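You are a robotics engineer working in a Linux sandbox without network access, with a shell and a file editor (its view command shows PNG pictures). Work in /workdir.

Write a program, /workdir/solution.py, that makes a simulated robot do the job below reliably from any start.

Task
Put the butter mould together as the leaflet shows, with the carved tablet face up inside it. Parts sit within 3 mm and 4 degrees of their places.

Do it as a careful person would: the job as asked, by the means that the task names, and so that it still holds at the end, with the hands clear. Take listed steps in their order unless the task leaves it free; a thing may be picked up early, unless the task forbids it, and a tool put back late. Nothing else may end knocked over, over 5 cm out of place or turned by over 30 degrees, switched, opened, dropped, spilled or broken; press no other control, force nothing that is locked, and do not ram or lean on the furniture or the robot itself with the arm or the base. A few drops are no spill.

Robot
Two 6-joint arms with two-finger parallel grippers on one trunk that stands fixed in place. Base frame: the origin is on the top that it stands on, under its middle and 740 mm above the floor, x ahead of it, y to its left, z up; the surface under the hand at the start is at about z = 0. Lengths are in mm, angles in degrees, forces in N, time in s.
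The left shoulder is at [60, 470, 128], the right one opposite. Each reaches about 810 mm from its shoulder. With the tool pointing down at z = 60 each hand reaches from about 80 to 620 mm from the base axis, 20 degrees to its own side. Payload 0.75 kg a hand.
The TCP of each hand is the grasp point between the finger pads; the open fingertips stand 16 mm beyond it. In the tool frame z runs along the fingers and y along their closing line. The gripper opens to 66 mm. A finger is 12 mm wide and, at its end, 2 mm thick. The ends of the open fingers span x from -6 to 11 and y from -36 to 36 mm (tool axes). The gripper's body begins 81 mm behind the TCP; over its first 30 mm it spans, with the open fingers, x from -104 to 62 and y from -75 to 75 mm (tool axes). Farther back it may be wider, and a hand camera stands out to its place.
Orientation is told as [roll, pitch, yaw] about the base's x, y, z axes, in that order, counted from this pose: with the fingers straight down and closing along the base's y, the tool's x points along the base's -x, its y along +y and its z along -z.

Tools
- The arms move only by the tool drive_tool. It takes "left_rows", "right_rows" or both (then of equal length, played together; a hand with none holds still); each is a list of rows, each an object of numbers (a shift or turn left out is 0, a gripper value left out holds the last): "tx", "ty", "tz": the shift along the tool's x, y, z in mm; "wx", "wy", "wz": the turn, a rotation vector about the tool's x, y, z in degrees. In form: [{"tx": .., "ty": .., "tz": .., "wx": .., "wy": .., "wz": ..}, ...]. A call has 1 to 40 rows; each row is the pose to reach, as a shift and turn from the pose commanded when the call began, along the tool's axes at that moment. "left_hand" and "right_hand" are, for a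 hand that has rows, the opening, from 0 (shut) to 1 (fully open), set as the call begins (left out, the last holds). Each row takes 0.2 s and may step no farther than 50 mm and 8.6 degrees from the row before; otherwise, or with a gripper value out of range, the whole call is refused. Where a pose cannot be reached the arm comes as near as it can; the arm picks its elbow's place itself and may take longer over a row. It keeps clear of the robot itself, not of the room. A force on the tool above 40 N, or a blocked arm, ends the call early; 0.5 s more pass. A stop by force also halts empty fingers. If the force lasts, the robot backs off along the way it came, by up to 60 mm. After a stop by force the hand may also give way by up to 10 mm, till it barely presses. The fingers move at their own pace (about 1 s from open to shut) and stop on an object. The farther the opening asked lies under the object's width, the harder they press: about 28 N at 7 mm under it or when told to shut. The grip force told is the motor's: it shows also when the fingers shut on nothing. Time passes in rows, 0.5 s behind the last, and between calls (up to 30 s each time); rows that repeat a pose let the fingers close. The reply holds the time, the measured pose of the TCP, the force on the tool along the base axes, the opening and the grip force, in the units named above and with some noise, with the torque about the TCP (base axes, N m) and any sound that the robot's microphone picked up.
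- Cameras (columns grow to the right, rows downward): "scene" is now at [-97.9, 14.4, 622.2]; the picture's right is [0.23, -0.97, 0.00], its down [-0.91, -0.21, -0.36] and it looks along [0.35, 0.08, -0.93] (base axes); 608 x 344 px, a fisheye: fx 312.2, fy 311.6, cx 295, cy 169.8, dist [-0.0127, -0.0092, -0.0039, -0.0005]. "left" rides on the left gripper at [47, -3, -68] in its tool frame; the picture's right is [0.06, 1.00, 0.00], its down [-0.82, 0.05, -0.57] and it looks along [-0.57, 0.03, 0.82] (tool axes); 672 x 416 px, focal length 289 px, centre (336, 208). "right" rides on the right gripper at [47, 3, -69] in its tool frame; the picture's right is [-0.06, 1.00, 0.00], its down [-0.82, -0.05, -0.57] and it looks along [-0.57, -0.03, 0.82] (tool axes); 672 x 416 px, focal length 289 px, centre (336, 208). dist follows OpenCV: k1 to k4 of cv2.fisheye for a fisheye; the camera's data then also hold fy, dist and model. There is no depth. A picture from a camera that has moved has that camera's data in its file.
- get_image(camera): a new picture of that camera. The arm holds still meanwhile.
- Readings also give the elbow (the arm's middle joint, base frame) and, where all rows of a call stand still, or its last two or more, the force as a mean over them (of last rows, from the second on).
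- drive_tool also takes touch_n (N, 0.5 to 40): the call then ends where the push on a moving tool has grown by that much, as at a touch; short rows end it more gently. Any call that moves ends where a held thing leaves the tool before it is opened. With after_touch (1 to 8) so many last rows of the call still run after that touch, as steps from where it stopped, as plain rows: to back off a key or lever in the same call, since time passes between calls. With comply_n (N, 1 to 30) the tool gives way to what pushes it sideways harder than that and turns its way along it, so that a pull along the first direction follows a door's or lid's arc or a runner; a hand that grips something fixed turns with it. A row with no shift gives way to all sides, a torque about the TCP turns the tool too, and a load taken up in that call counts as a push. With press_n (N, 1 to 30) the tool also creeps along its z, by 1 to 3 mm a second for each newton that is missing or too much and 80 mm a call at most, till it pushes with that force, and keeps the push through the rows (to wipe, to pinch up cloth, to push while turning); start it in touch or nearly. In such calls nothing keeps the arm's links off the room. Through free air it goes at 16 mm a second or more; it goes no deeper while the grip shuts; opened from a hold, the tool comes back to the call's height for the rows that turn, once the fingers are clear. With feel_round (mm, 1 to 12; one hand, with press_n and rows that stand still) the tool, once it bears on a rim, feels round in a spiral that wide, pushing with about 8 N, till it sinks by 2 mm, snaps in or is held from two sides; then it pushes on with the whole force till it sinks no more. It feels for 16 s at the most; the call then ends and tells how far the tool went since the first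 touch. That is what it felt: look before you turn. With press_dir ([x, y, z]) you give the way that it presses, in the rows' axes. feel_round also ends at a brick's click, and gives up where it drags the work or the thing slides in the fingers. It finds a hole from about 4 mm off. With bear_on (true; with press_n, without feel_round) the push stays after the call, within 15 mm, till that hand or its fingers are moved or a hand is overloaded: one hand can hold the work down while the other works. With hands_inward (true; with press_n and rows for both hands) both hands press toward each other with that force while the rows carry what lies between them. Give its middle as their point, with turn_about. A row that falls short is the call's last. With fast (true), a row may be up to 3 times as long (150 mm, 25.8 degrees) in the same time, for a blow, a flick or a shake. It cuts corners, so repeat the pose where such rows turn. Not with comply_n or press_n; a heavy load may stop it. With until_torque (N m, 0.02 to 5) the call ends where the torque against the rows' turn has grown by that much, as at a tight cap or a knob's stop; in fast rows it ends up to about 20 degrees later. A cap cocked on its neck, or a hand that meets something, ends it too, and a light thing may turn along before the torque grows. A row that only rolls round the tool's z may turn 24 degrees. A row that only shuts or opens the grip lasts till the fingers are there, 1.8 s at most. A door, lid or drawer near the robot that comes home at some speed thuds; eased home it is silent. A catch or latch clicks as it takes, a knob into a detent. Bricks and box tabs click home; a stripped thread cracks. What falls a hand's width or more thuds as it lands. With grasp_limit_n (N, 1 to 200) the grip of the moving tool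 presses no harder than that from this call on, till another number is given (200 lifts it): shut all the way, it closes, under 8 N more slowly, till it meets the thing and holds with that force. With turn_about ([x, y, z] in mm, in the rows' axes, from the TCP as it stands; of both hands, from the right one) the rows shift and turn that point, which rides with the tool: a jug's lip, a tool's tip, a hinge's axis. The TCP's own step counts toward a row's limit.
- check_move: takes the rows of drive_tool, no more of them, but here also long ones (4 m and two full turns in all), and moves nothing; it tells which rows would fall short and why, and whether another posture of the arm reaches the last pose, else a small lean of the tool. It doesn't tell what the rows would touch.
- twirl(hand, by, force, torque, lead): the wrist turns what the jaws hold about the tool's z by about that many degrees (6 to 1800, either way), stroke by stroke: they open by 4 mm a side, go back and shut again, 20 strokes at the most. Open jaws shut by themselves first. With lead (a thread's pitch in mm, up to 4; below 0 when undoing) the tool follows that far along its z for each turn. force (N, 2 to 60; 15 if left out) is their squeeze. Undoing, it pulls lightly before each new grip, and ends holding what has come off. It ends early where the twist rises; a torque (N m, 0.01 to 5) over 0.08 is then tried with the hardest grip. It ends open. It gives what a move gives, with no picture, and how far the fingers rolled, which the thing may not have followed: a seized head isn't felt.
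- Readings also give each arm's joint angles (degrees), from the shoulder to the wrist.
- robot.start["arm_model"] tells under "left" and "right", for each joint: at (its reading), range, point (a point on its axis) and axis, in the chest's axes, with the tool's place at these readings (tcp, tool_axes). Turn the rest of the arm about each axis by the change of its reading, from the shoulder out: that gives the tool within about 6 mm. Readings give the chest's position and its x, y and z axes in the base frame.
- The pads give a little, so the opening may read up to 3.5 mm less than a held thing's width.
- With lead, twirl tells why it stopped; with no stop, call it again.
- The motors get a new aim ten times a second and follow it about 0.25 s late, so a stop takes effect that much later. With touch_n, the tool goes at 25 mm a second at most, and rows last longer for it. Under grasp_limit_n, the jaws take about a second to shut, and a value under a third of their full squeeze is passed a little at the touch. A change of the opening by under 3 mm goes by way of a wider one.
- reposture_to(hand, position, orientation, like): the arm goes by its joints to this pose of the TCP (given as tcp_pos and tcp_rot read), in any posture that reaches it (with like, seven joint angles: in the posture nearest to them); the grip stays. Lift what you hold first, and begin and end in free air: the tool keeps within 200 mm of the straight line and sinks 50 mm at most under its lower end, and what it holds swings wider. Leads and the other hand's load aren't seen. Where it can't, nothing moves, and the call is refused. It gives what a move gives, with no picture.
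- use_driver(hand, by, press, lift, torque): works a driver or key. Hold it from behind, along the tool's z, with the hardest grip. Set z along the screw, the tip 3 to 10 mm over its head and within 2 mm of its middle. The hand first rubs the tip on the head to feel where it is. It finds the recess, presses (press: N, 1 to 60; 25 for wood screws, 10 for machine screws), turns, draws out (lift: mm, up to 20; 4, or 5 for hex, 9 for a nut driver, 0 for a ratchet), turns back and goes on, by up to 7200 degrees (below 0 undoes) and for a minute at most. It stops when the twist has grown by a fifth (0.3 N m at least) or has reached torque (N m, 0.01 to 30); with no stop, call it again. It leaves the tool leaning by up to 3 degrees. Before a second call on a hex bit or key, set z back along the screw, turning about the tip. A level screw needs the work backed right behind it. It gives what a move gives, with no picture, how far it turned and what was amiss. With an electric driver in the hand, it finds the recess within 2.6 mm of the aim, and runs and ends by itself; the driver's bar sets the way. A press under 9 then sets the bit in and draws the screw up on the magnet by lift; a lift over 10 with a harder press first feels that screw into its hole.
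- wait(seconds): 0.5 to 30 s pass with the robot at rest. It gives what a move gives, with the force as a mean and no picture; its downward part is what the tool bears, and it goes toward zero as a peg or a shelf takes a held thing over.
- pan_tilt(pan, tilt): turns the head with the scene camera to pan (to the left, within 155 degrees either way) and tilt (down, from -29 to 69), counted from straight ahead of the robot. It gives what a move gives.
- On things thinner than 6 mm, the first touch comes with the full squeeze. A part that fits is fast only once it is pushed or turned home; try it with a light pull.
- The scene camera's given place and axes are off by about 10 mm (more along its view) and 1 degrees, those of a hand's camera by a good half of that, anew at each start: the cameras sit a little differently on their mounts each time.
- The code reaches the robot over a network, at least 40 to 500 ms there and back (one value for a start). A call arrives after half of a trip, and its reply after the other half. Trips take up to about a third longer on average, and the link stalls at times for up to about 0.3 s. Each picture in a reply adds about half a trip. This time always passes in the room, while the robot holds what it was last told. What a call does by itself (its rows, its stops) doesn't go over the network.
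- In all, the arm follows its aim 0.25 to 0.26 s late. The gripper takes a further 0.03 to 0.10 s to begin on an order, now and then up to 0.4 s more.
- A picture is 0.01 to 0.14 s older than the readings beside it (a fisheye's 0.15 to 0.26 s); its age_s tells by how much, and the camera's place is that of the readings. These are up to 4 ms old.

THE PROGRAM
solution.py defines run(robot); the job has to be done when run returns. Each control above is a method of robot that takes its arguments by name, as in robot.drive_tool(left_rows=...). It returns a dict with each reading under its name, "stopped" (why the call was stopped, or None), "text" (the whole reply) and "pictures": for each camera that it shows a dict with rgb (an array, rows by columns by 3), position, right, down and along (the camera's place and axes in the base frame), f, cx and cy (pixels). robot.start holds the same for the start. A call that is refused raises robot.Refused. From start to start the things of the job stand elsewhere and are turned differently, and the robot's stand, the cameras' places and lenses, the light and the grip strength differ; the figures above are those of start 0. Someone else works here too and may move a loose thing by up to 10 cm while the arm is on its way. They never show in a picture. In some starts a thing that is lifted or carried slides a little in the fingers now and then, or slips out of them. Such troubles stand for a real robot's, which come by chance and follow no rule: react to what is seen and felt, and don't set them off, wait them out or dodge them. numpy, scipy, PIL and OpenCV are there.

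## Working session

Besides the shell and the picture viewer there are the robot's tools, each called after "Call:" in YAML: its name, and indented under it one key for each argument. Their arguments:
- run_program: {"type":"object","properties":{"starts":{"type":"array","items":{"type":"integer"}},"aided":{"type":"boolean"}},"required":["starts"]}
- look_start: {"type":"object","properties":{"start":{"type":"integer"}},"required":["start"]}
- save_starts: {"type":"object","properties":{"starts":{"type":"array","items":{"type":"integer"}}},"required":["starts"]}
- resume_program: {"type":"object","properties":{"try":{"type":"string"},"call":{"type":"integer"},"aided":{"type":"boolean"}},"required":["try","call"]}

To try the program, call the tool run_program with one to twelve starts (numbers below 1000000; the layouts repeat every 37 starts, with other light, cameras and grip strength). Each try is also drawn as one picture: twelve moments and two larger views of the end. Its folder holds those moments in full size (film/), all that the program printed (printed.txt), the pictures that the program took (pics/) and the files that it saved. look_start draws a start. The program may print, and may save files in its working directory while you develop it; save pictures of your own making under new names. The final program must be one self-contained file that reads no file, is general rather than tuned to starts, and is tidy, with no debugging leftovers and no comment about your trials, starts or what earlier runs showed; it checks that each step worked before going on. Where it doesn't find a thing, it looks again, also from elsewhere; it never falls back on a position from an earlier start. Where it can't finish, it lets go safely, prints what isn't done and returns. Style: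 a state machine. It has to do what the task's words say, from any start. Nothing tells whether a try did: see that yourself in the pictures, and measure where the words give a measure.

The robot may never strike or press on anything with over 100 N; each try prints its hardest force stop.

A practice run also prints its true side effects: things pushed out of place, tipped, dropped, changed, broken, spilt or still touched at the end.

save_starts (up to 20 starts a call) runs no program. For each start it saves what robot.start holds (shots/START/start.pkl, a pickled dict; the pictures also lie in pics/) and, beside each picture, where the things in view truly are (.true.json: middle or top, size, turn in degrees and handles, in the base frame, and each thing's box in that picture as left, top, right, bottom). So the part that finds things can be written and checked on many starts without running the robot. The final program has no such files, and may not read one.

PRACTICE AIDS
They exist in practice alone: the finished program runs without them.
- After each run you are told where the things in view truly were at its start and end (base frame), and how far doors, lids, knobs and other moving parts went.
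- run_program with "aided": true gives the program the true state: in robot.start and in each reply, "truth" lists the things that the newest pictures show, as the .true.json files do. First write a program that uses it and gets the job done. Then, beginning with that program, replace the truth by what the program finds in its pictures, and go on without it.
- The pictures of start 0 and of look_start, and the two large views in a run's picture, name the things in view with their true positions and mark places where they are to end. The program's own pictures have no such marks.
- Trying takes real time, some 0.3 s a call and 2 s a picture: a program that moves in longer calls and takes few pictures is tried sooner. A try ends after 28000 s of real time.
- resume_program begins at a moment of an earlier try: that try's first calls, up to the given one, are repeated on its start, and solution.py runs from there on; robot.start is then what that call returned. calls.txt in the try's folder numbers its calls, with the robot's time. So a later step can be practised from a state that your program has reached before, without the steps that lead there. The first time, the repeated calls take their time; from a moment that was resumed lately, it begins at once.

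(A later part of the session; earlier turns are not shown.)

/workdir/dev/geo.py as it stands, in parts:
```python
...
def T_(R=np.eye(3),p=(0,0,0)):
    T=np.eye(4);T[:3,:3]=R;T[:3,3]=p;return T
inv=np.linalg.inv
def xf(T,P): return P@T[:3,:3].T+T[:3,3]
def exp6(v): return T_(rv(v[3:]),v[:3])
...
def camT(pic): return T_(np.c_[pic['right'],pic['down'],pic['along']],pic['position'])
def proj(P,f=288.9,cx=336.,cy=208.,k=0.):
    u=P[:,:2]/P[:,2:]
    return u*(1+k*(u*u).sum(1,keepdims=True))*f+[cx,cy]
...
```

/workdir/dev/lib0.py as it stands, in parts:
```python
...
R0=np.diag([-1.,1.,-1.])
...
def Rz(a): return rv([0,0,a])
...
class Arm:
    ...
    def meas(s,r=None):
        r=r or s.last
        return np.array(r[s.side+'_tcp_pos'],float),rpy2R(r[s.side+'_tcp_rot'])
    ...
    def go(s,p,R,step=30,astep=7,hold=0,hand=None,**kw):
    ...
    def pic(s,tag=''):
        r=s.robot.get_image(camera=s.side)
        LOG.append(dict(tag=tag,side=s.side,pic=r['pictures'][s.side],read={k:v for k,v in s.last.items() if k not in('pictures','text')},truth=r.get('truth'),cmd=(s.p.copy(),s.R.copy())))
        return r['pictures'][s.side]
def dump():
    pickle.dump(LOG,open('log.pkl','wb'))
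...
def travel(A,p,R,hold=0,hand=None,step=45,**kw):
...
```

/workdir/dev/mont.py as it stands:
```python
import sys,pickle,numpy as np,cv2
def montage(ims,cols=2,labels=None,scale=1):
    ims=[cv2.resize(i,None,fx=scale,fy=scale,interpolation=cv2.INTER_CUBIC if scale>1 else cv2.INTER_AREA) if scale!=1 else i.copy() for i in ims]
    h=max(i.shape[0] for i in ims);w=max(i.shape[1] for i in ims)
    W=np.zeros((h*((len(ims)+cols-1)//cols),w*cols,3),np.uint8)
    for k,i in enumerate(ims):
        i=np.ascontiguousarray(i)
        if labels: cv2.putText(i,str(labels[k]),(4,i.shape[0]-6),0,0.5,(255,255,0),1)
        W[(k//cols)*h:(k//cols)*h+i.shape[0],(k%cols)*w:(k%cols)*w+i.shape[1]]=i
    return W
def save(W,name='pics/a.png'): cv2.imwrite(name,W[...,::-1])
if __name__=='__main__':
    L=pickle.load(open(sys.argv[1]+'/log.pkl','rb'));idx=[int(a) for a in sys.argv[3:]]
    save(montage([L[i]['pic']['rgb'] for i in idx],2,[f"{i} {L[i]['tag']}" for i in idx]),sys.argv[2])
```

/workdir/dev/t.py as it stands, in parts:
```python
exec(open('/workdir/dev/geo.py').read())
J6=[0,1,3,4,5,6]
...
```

View /workdir/pics/a.png

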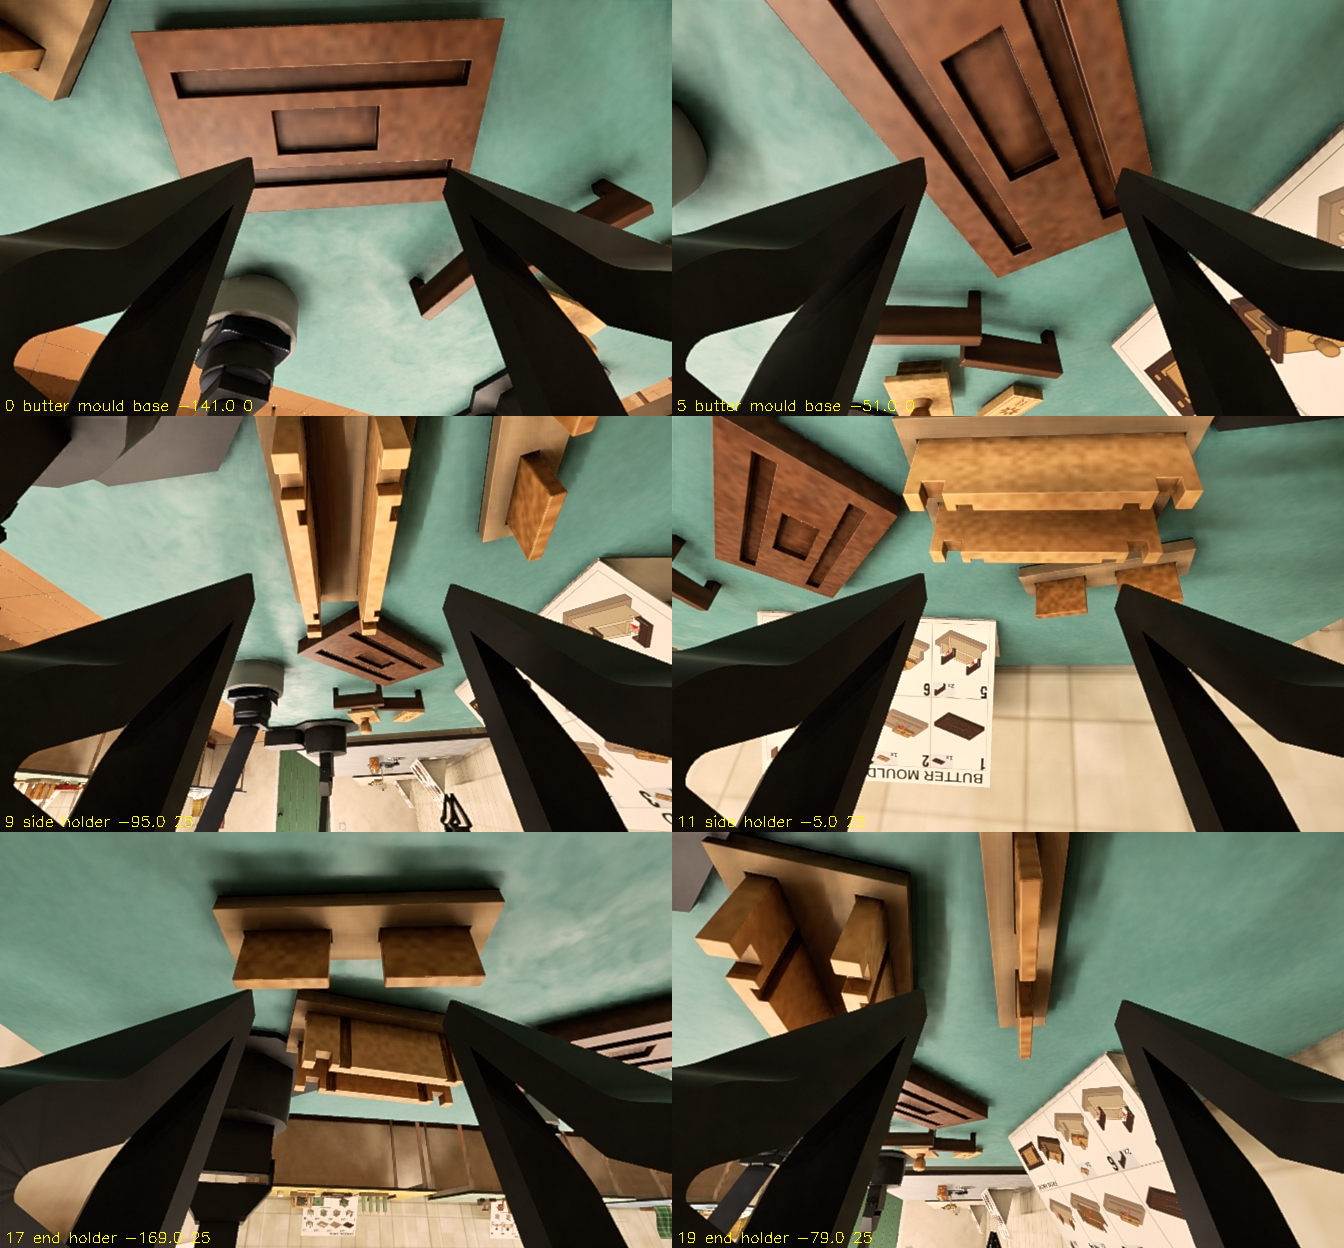

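View /workdir/pics/b.png

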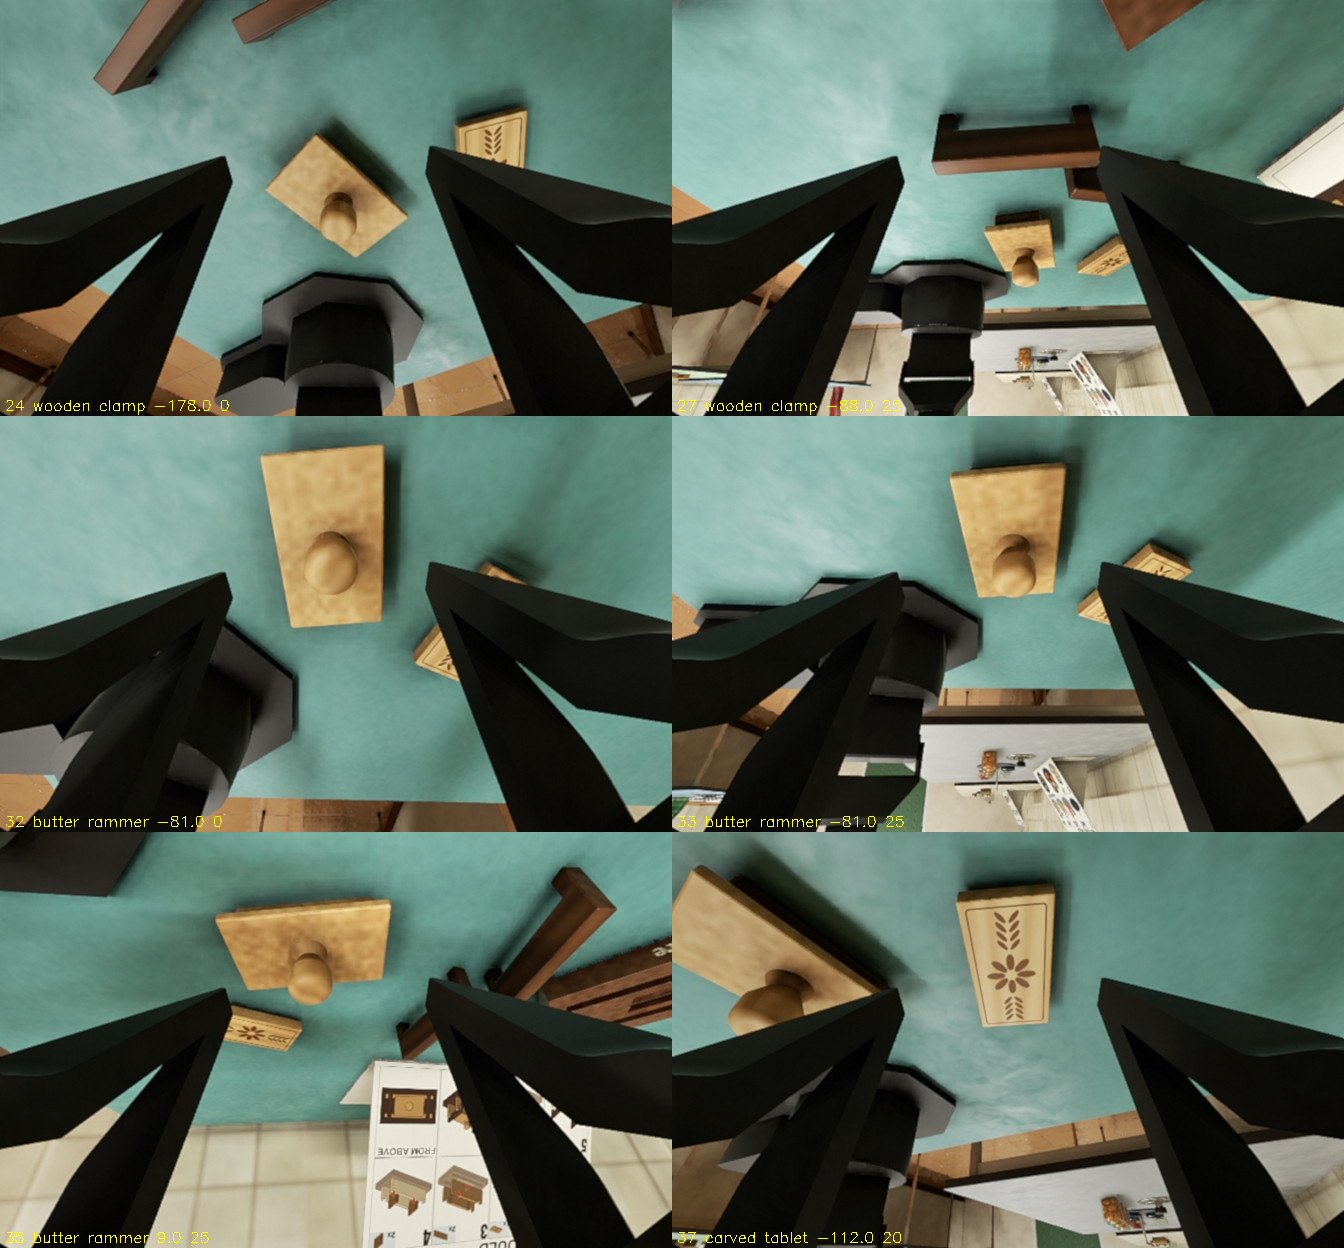

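View /workdir/pics/c.png

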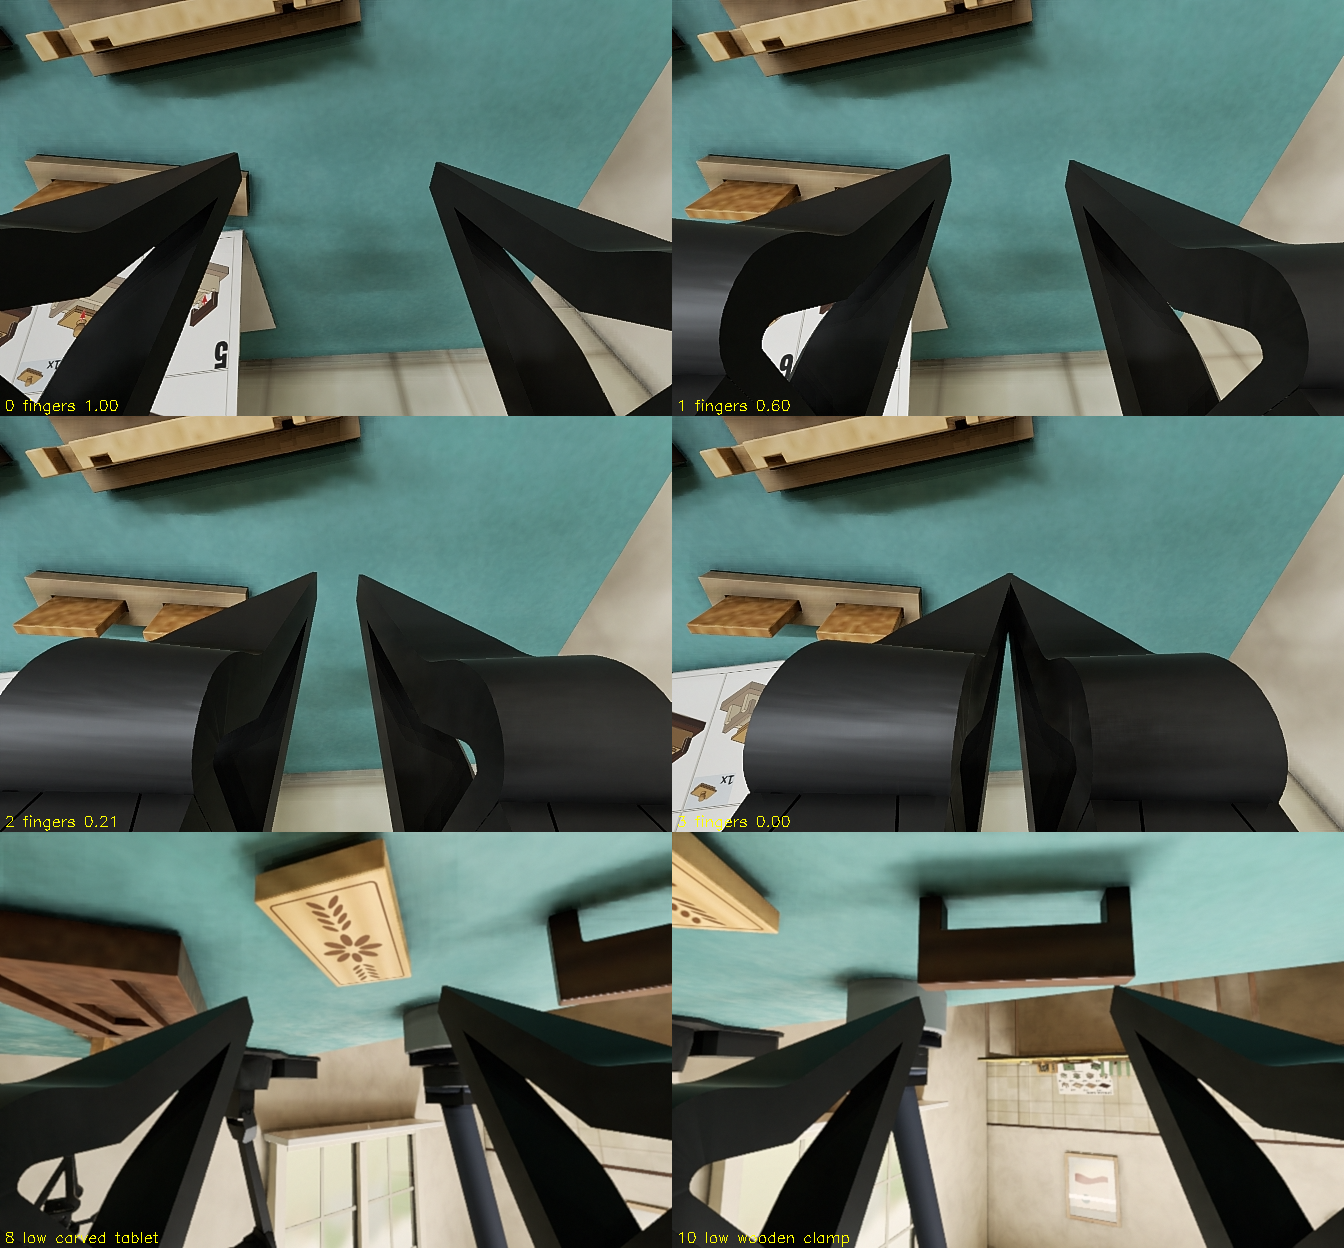

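```bash
cd /workdir; cp solution.py dev/ctltest.py; cat dev/lib0.py > solution.py; cat >> solution.py <<'E'
def run(robot):
    A=Arm(robot,'left');B=Arm(robot,'right')
    travel(B,[250,-380,260],R0)
    travel(A,[297,275,200],R0,hand=0,hold=2)
    travel(A,[297,275,38],R0,hold=2,step=20)
    print(A.meas()[0],A.last['left_ft_force'])
    for y in range(255,110,-20):
        r=A.go([297,y,38],R0,step=5);print(y,A.meas()[0],r['left_ft_force'])
        if r['stopped']:break
    travel(A,A.p+[0,20,0],R0);travel(A,A.p+[0,0,150],R0);travel(A,[300,450,260],R0,hand=1)
E
```

```text
(no output)
```

Call:
run_program:
  starts: [0]
  aided: true

```text
start 0: the program ran to its end; ended at 26 s after 14 calls; force stops 0; side effects: none; picture: runs/008_start0/film.png
truly, at the start (base frame, mm): butter mould base middle [297.0, 110.0, 14.0], turned -104.0 degrees; carved tablet middle [380.0, -363.0, 9.0], turned 150.0 degrees; grooved side middle [114.0, 252.0, 38.0], turned -90.0 degrees; end board middle [452.0, 433.0, 34.0], turned -127.0 degrees; wooden clamp middle [141.0, 74.0, 23.0], turned 169.0 degrees; grooved side middle [170.0, 252.0, 38.0], turned -90.0 degrees; end board middle [395.0, 356.0, 34.0], turned -127.0 degrees; wooden clamp middle [201.0, -287.0, 23.0], turned -108.0 degrees; butter rammer middle [206.0, -155.0, 32.0], turned 164.0 degrees; leaflet middle [576.0, -22.0, 133.0], turned -91.0 degrees; end holder middle [423.0, 394.0, 8.0], turned -127.0 degrees; side holder middle [142.0, 252.0, 8.0], turned -90.0 degrees
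truly, at the end (base frame, mm): butter mould base middle [302.0, 12.0, 14.0], turned -103.0 degrees; carved tablet middle [380.0, -363.0, 9.0], turned 150.0 degrees; grooved side middle [114.0, 252.0, 38.0], turned -90.0 degrees; end board middle [452.0, 433.0, 34.0], turned -127.0 degrees; wooden clamp middle [141.0, 74.0, 23.0], turned 169.0 degrees; grooved side middle [170.0, 252.0, 38.0], turned -90.0 degrees; end board middle [395.0, 356.0, 34.0], turned -127.0 degrees; wooden clamp middle [201.0, -287.0, 23.0], turned -108.0 degrees; butter rammer middle [206.0, -155.0, 32.0], turned 164.0 degrees; end holder middle [423.0, 394.0, 8.0], turned -127.0 degrees; side holder middle [142.0, 252.0, 8.0], turned -90.0 degrees
[299.9 272.9  40.6] [0.9, -0.8, 1.3]
255 [297.5 258.5  37.8] [-2.2, 2.5, -0.7]
235 [298.1 239.6  38.3] [-3.3, 2.9, 0.0]
215 [298.  221.7  37.6] [-5.0, 5.9, 2.4]
195 [300.4 203.1  37.9] [-2.5, 9.5, 4.9]
175 [300.5 184.5  38.3] [-3.8, 8.4, 4.5]
155 [301.3 163.   38.9] [-4.1, 7.9, 4.3]
135 [300.7 144.4  38.9] [-1.3, 10.0, 5.8]
115 [301.7 123.1  39.2] [-3.0, 10.5, 6.1]
```

```bash
cd /workdir; cat > dev/fing.py <<'E'
exec(open('/workdir/dev/geo.py').read())
def X0(side):
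    s=1 if side=='left' else -1
    R=np.c_[[.06*s,.9982,0],[-.817,.049*s,-.5745],[-.5735,.034*s,.8185]];u,_,v=np.linalg.svd(R)
    return T_(u@v,[47,-3*s,-68.6])
data=[];cams=[]
for st in (2,9):
    L=pickle.load(open(f'runs/006_start{st}/log.pkl','rb'))
    for l in L[:8]:
        key=(st,l['side'])
        if key not in cams:cams.append(key)
        data.append((cams.index(key),l['read'][l['side']+'_gripper_width'],l['pic']['rgb']))
for st in range(0,37):
    S=pickle.load(open(f'shots/{st}/start.pkl','rb'))
    for sd in('left','right'):
        if st in(2,9):continue
        cams.append((st,sd));data.append((len(cams)-1,S[sd+'_gripper_width'],S['pictures'][sd]['rgb']))
print([d[1] for d in data[:20]], S['pictures']['left']['f'])
p0=np.array([6,16,-5,16,-12,0,2,10,22.])
def segs(p,w):
    xa,za,xb,zb,xc,yc,yd,xe,ye=p;out=[]
    for s in(1,-1):
        f=lambda x,y,z:np.array([x,s*(y+w/2),z])
        A,B,C,D,E=f(xa,0,za),f(xb,0,zb),f(xc,yc,-40),f(xa,yd,za),f(xe,ye,-30)
        out+=[(A,B,6,s),(B,C,25,s),(E,D,25,s)]
    return out
def pts(p,c,side,w):
    T=inv(X0(side)@exp6(c[:6]));P=[];Q=[]
    for a,b,n,s in segs(p,w):
        t=np.linspace(.12,.92,n)[:,None];P.append(a+(b-a)*t);Q.append(a+(b-a)*(t+.01*s))
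    u=proj(xf(T,np.concatenate(P)),f=288.9*(1+c[6]/100));d=proj(xf(T,np.concatenate(Q)),f=288.9*(1+c[6]/100))-u
    d/=np.linalg.norm(d,axis=1)[:,None];return u,d[:,::-1]*[1,-1]
G=[cv2.GaussianBlur(d[2].astype(np.float32).mean(2),(0,0),.7) for d in data]
def find(g,u,n,r):
    t=np.arange(-r-4,r+4.01,.5);Q=(u[:,None]-.5+t[None,:,None]*n[:,None]).astype(np.float32)
    v=cv2.remap(g,Q,None,cv2.INTER_LINEAR);d=v[:,2:]-v[:,:-2]
    sc=d[:,5:-5]/(8+v[:,:-12]);j=sc.argmax(1)+5;i=np.arange(len(u))
    for _ in range(2): j=np.clip(j+(d[i,j+1]>d[i,j])*1-(d[i,j-1]>d[i,j])*1,1,d.shape[1]-2)
    a,b,c=d[i,j-1],d[i,j],d[i,j+1];off=t[j+1]+.25*np.clip((a-c)/np.minimum(a-2*b+c,-1e-6),-2,2)
    ok=(b>8)&(u[:,0]>r+5)&(u[:,0]<667-r)&(u[:,1]<410-r)
    return u+n*off[:,None],ok
p=p0.copy();C=np.zeros((len(cams),7));sig=np.array([2.5]*3+[.4]*3+[1.])
for r in(40,30,20,12,8,5,4,3,3):
    H=np.zeros((9+C.size,)*2);g=np.zeros(len(H));rs=[]
    for (k,w,_),im in zip(data,G):
        if w<5: continue
        sd=cams[k][1];u,n=pts(p,C[k],sd,w);m,ok=find(im,u,n,r);e=((m-u)*n).sum(1)
        J=np.stack([((pts(p+d[:9],C[k]+d[9:],sd,w)[0]-u)*n).sum(1)*100 for d in np.eye(16)*.01],1)
        W=ok/(1+(e/(r*.3))**2)**2;ix=np.r_[:9,9+7*k+np.arange(7)]
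        H[np.ix_(ix,ix)]+=J.T@(J*W[:,None]);g[ix]+=J.T@(W*e);rs+=list(e[ok])
    H[9:,9:]+=np.diag(np.tile(1/sig**2,len(cams)));g[9:]-=(C/sig**2).ravel();H[:9,:9]+=np.eye(9)*.01
    x=np.linalg.solve(H,g);p+=x[:9];C+=x[9:].reshape(-1,7);print(r,p,np.median(np.abs(rs)))
print(C[:4],C.mean(0),C.std(0),abs(C).max(0))
ims=[]
for i in(0,1,2,12,20,31):
    k,w,rgb=data[i];im=rgb.copy()
    for a in pts(p,C[k],cams[k][1],w)[0]:cv2.circle(im,(int(a[0]),int(a[1])),1,(255,0,255),-1)
    ims.append(im)
save(montage(ims))
pickle.dump((p,C,cams),open('dev/fing.pkl','wb'))
E
python3 dev/fing.py; tail -25 runs/007_start1/printed.txt; tail -25 runs/007_start20/printed.txt
```

```text
[66.1, 40.1, 14.1, 0.0, 65.8, 40.1, 14.0, 0.0, 66.0, 39.7, 14.1, 0.1, 65.9, 40.2, 13.8, 0.0, 66.0, 66.2, 66.0, 66.2] 288.9
40 [ 13.5   16.64  -3.84  20.73 -22.05   4.44 -17.42  10.6   19.09] 26.923612050712087
30 [  8.93  19.55  -3.28  23.13 -21.19   3.55 -10.77  12.7   13.89] 14.1184686012566
20 [  6.97  20.5   -2.89  22.17 -18.93   2.22  -7.67  13.91  10.94] 8.038636289536958
12 [  6.67  21.39  -2.74  21.81 -17.69   1.27  -7.81  15.3    7.91] 5.178467199206334
8 [  5.92  22.27  -2.67  21.3  -15.5   -0.01  -7.04  16.15   5.94] 3.9074914716184175
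5 [  6.76  22.69  -2.61  21.32 -13.75  -0.98  -9.07  16.6    4.98] 3.073467623442411
4 [  7.73  23.24  -2.63  21.56 -11.69  -1.98 -11.38  16.84   4.58] 2.5766776576638364
3 [  9.12  23.76  -2.77  22.1  -10.14  -2.78 -14.69  17.12   3.91] 2.206122159957876
3 [ 10.17  23.9   -2.69  22.63  -9.46  -3.14 -16.69  18.33   1.54] 2.329425446689118
[[-2.7   3.88  4.1  -0.1  -0.27 -0.07  0.53]
 [ 1.12  3.64  1.63 -0.08  0.1   0.02  0.2 ]
 [ 3.85  3.41  0.63 -0.05  0.12 -0.07  0.01]
 [ 1.62  6.76 -2.93 -0.16  0.2   0.24 -0.6 ]] [ 0.44  0.02  0.02  0.    0.02  0.01 -0.02] [2.91 3.15 3.15 0.11 0.17 0.12 0.45] [ 8.75  6.76 10.4   0.3   0.8   0.6   1.87]
mode 2 /workdir/runs/007_start1 2 True
1.0 [402.6, 305.0, 220.7] [402.6 305.  221.1] [0.2, 0.5, -0.1] [ 0.2  0.4 -0.1]
2.0 [395.9, -470.9, 216.1] [ 396.  -470.9  216.5] [-0.1, 0.6, 0.1] [-0.1  0.5  0.1]
dict_keys(['stopped', 'text', 'taken', 'pictures'])
left rms by iteration
[[0.42 0.28 0.88 0.2  0.15 0.09]
 [0.35 0.42 0.31 0.16 0.14 0.1 ]
 [0.43 0.42 0.41 0.13 0.12 0.09]]
right rms by iteration
[[0.63 0.49 6.3  0.75 0.1  0.08]
 [0.5  0.58 2.19 0.29 0.09 0.13]
 [0.35 0.67 1.07 0.15 0.11 0.1 ]]
[array([-0.01, -0.9 ,  0.  , -0.37,  0.07,  0.03, -0.03]), array([ 0.04, -1.84,  0.  , -0.36, -0.1 , -0.03, -0.02])]
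28 [-0.5 -0.2 26.4] [-0.2  0.3 -0. ] [0.7, 1.6, 1.5] [-0.01 -0.28  0.    0.08 -0.02 -0.16  0.  ]
24 [-0.6 -0.5 22.4] [-0.2  0.4  0.1] [-0.3, 0.9, 1.4] [ 0.05 -0.29  0.    0.09 -0.1  -0.25  0.2 ]
20 [-0.5 -0.7 18.7] [-0.2  0.3 -0. ] [0.0, -1.5, 1.3] [ 0.05 -0.21  0.    0.03 -0.02 -0.19  0.06]
16 [-0.5 -0.3 16. ] [-0.2  0.3 -0. ] [-0.1, -0.8, 8.7] [ 0.   -0.1   0.    0.17 -0.02 -0.43  0.02]
12 [-0.6 -0.4 16. ] [0.  0.2 0. ] [-3.1, -2.7, 19.1] [ 0.05  0.47  0.    0.17 -0.15 -0.8   0.14]
8 [-0.6 -0.4 16. ] [0.1 0.  0. ] [-5.9, -5.2, 25.9] [ 0.03  1.03  0.    0.19 -0.1  -1.16  0.09]
4 [-0.7 -0.4 16. ] [0.2 0.  0. ] [-12.2, -8.9, 33.4] [ 0.07  1.53  0.    0.31 -0.2  -1.73  0.18]
RESYNC stopped in row 2 (right hand): the force on the tool passed its limit at 47 N (the readings are from after the stop); the commanded pose is now the measured one [ 379.4 -228.8   16.2] [ 380. -230.    0.]
0 [-0.6  1.2 16.2] [ 0.4 -0.4  0. ] [0.3, 0.8, 0.8] [0. 0. 0. 0. 0. 0. 0.]
mode 3 /workdir/runs/007_start20 2 True
0.9 [378.9, 351.0, 272.4] [378.7 351.  272.9] [0.3, 0.6, 0.0] [0.3 0.6 0. ]
1.7 [396.3, -470.2, 204.8] [ 396.2 -470.2  204.9] [-0.1, 0.5, -0.1] [-0.1  0.5 -0.1]
dict_keys(['stopped', 'text', 'taken', 'pictures'])
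left rms by iteration
[[0.8  0.66 1.23 0.17 0.24 0.09]
 [0.94 1.01 0.53 0.15 0.13 0.11]
 [1.04 0.44 0.93 0.06 0.16 0.11]]
right rms by iteration
[[1.16 1.14 3.6  0.34 0.1  0.11]
 [0.99 0.95 3.   0.29 0.16 0.12]
 [0.75 1.05 3.69 0.39 0.12 0.08]]
[array([-0.  , -0.93,  0.  , -0.44,  0.01,  0.07, -0.07]), array([ 0.05, -1.74,  0.  , -0.54,  0.  , -0.05,  0.02])]
28 [ 2.1 -2.9 28.2] [-0.3  0.   0. ] [-0.4, 0.4, 1.0] [ 0.37  0.24  0.   -0.33  0.07 -0.21  0.33]
24 [ 2.2 -1.9 24.9] [-0.2 -0.1  0. ] [0.1, 0.6, 2.2] [ 0.31  0.23  0.   -0.14  0.17 -0.26  0.21]
20 [ 1.1 -1.7 21.1] [-0.1 -0.1 -0. ] [0.1, 0.2, 1.1] [ 0.15  0.31  0.   -0.22  0.15 -0.17  0.06]
16 [ 1.1 -1.2 17.3] [-0.1 -0.1 -0. ] [0.2, -0.9, 11.3] [ 0.14  0.26  0.   -0.09  0.15 -0.24  0.05]
12 [ 1.1 -1.2 17.2] [-0.1 -0.1 -0.1] [-0.8, -5.1, 22.3] [ 0.14  0.72  0.    0.12  0.15 -0.92 -0.05]
8 [ 1.1 -1.2 17.2] [ 0.1 -0.1 -0.1] [-1.8, -10.3, 30.9] [ 0.16  1.3   0.    0.16  0.1  -1.35 -0.01]
RESYNC stopped in row 2 (right hand): the force on the tool passed its limit at 44 N (the readings are from after the stop); the commanded pose is now the measured one [ 131.  -101.2   17.4] [ 130. -100.    4.]
4 [ 1.  -1.2 17.4] [ 0.2 -0.1  0. ] [0.0, -0.7, 0.4] [0. 0. 0. 0. 0. 0. 0.]
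```

View /workdir/pics/a.png

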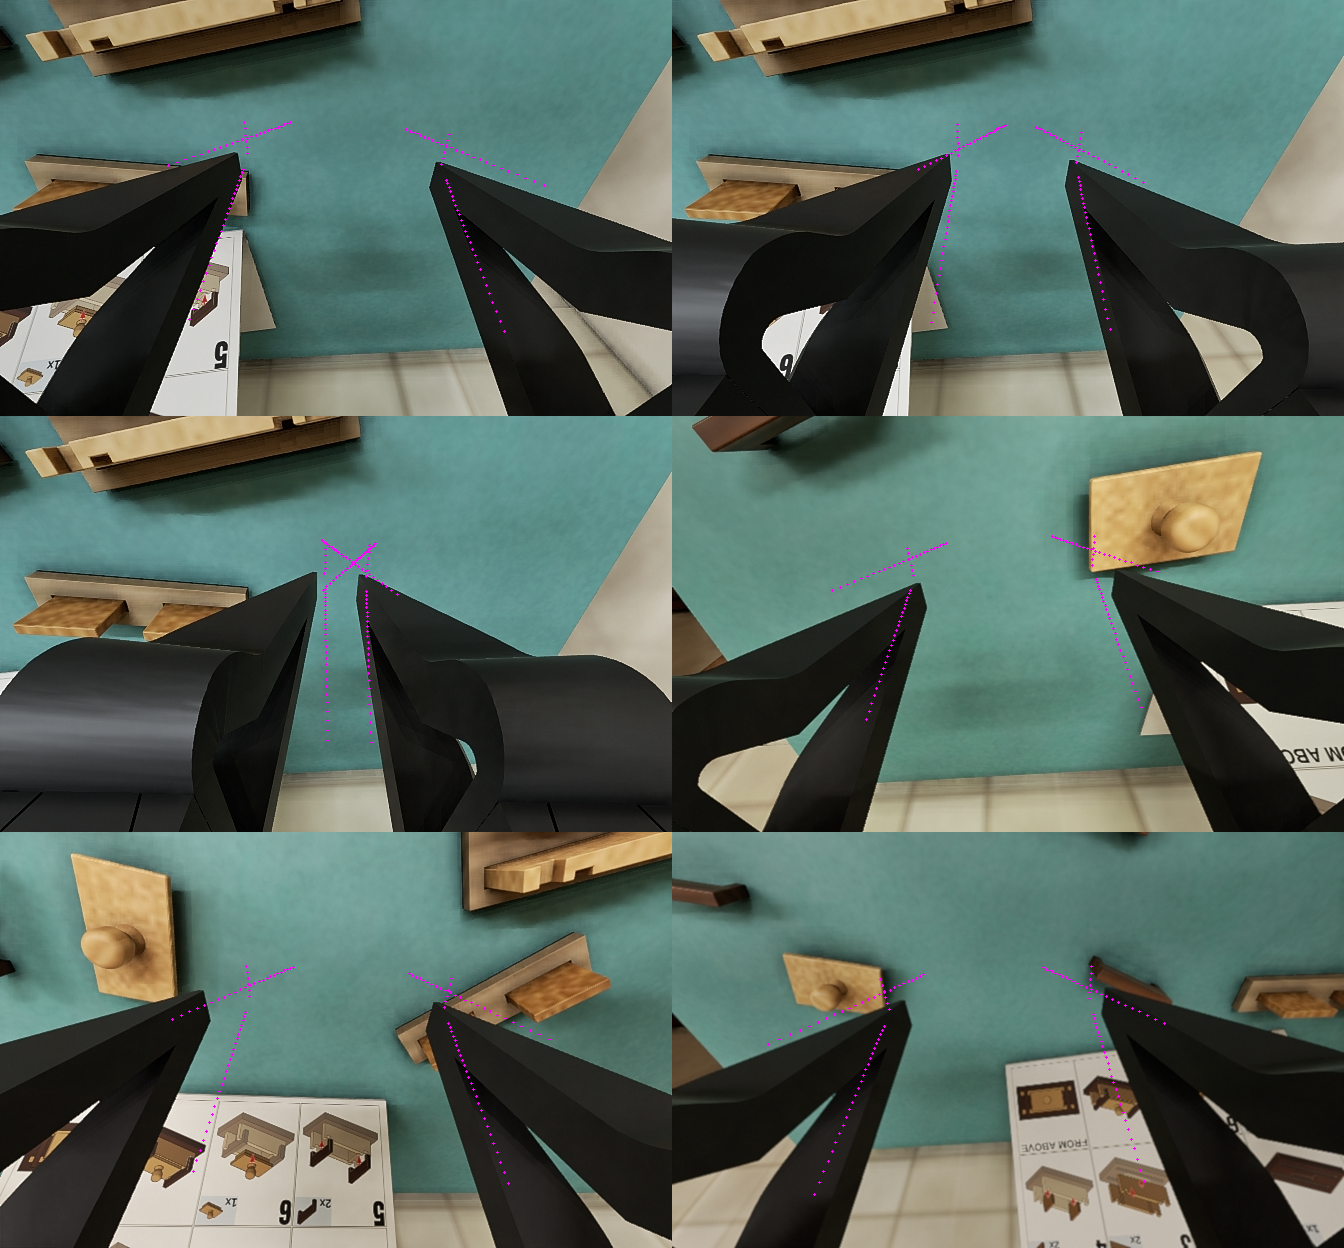

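```bash
cd /workdir; sed -i 's/return u,d\[:,::-1\]\*\[1,-1\]/return u,d[:,::-1]*[-1,1]/; s/p0=np.array(.*/p0=np.array([6,16,-5,16,-12,0,2,12,26.])/' dev/fing.py; python3 dev/fing.py
```

```text
[66.1, 40.1, 14.1, 0.0, 65.8, 40.1, 14.0, 0.0, 66.0, 39.7, 14.1, 0.1, 65.9, 40.2, 13.8, 0.0, 66.0, 66.2, 66.0, 66.2] 288.9
40 [  7.41  17.57  -3.01  12.41 -21.18   4.84  -1.    15.37  22.3 ] 11.182115063071251
30 [  6.91  17.34  -2.59  14.24 -22.56   5.54   1.38  16.28  21.79] 1.2909775972366262
20 [  7.09  16.18  -2.28  15.6  -22.19   5.4    2.58  16.48  21.98] 0.3692691326141504
12 [  7.43  15.71  -2.2   15.77 -22.02   5.37   2.41  16.7   21.81] 0.24181702733039484
8 [  7.6   15.67  -2.17  15.77 -21.99   5.39   2.15  16.83  21.72] 0.15983647108076485
5 [  7.62  15.75  -2.17  15.85 -21.99   5.4    2.13  16.91  21.7 ] 0.133429914712909
4 [  7.63  15.84  -2.14  15.92 -21.98   5.4    2.15  16.98  21.67] 0.12570849806070622
3 [  7.66  15.91  -2.11  15.98 -21.94   5.39   2.15  17.04  21.66] 0.1180671155452662
3 [  7.69  15.95  -2.09  16.03 -21.93   5.4    2.14  17.07  21.68] 0.11730930209160655
[[-0.    1.19 -3.58  0.46 -0.13  0.55 -0.92]
 [-2.17  0.15 -4.88  0.15 -0.5  -0.13 -0.8 ]
 [-2.2  -1.56  1.98  0.27  0.09  0.05  0.1 ]
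 [-3.45 -0.43 -5.39 -0.01 -0.19  0.62 -0.66]] [-0.16 -0.03 -0.02 -0.01 -0.01  0.01 -0.07] [3.51 2.77 6.55 0.28 0.34 0.35 0.87] [11.1   7.94 15.63  0.92  1.17  1.28  2.55]
```

View /workdir/pics/a.png

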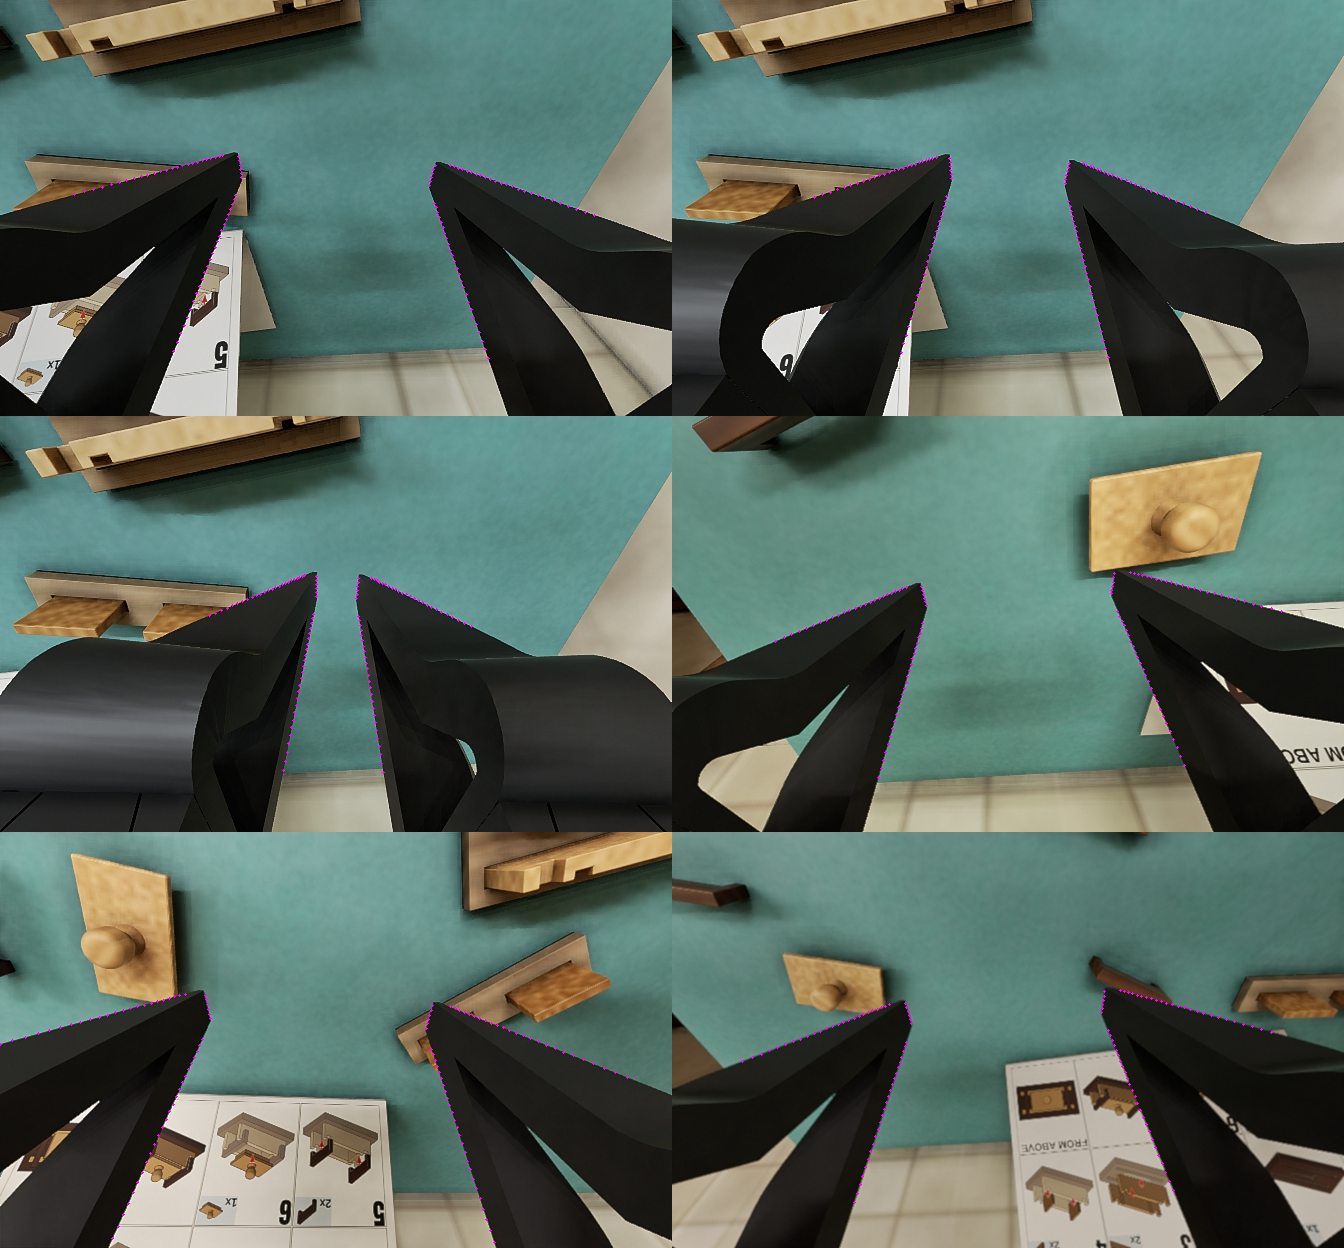

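```bash
cd /workdir; cat > dev/t.py <<'E'
exec(open('/workdir/dev/geo.py').read())
def fish(P,pic):
    r=np.hypot(P[:,0],P[:,1]);t=np.arctan2(r,P[:,2]);k=pic['dist'];d=t*(1+k[0]*t**2+k[1]*t**4+k[2]*t**6+k[3]*t**8)
    return P[:,:2]*(d/r)[:,None]*[pic['f'],pic['fy']]+[pic['cx'],pic['cy']]
St={};ims=[]
for st in range(37):
    S=pickle.load(open(f'shots/{st}/start.pkl','rb'));pic=S['pictures']['scene'];rgb=pic['rgb'].astype(float)
    tr=json.load(open(f'shots/{st}/pics/000_scene.true.json'))['things']
    w=(rgb[...,0]-rgb[...,1])/(rgb[...,0]+rgb[...,1]+10);tb=np.median(rgb[w<-.1],0);St.setdefault('table',[]).append(np.r_[tb,(tb[0]-tb[1])/(tb[0]+tb[1]+10),1,0])
    for t in tr:
        z={'butter rammer':24,'leaflet':0}.get(t['name'],t['foot_top_z'][1]);P=np.array([[0,0,z]],float)
        if t['name']=='leaflet':P=np.array([[0,-90,15.]])
        u=fish(xf(inv(camT(pic))@T_(Rz(t['yaw']),t['centre'][:2]+[0]),P),pic)[0].astype(int)
        if 0<=u[0]<608 and 0<=u[1]<344:
            c=rgb[u[1],u[0]];St.setdefault(t['name'],[]).append(np.r_[c,(c[0]-c[1])/(c[0]+c[1]+10),c[1]/tb[1],(c[1]-c[2])/(c[1]+c[2]+10)])
    if st in(3,5,8,13,21,36):ims.append(pic['rgb'])
for k,v in St.items(): print(k,len(v));print(np.percentile(v,[0,15,50,85,100],axis=0).T[3:].ravel())
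print({k:v for k,v in pic.items() if k!='rgb'})
print(np.array(St['table'])[:,:3].T.astype(int))
save(montage(ims))
E
python3 dev/t.py
```

```text
table 37
[-0.23 -0.21 -0.19 -0.18 -0.16  1.    1.    1.    1.    1.    0.    0.    0.    0.    0.  ]
butter mould base 37
[0.19 0.23 0.25 0.3  0.39 0.14 0.2  0.28 0.34 0.44 0.2  0.24 0.27 0.35 0.52]
carved tablet 37
[-0.16  0.06  0.12  0.16  0.2   0.34  0.78  1.01  1.27  1.36  0.04  0.17  0.23  0.31  0.4 ]
grooved side 74
[-0.2   0.07  0.12  0.16  0.2   0.24  0.59  0.91  1.22  1.35  0.03  0.15  0.24  0.3   0.41]
end board 74
[-0.24 -0.16  0.18  0.22  0.25  0.39  0.48  0.67  0.81  1.22  0.02  0.07  0.31  0.38  0.46]
wooden clamp 74
[-0.24 -0.15  0.15  0.23  0.33  0.05  0.22  0.39  0.78  1.07  0.02  0.04  0.17  0.27  0.5 ]
butter rammer 37
[0.04 0.11 0.14 0.17 0.27 0.3  0.67 0.93 1.1  1.32 0.18 0.22 0.25 0.33 0.52]
leaflet 37
[-0.21 -0.14  0.    0.02  0.07  0.52  0.72  1.4   1.52  1.59  0.    0.03  0.04  0.06  0.11]
end holder 37
[-0.02  0.09  0.11  0.14  0.31  0.19  0.53  0.69  0.78  0.85  0.09  0.15  0.18  0.22  0.57]
side holder 37
[0.07 0.1  0.12 0.16 0.33 0.1  0.42 0.89 1.22 1.33 0.16 0.2  0.23 0.29 0.68]
{'position': array([-97.7, -14.3, 629.9]), 'right': array([-0.22, -0.97,  0.  ]), 'down': array([-0.9 ,  0.21, -0.39]), 'along': array([ 0.38, -0.09, -0.92]), 'f': 312.2, 'cx': 295.0, 'cy': 169.8, 'fy': 311.6, 'dist': array([-0.01, -0.01, -0.  , -0.  ]), 'model': 'fisheye', 'age_s': 0.206}
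[[104  90  95  90  85 101  98  82 104 103  90  89  87  84 100  93  93  82 100  67  85  99  91  96  80  95  78  78  80  74  96  86  96 122  91  83 102]
 [149 134 149 135 129 149 147 126 153 147 137 130 127 124 146 139 147 131 144 106 128 148 137 135 120 148 116 117 129 114 138 132 144 177 136 135 149]
 [135 123 145 126 116 141 142 119 139 138 132 115 123 114 138 132 143 122 124 101 117 136 125 113 110 141 103 103 124 111 128 120 138 157 127 130 135]]
```

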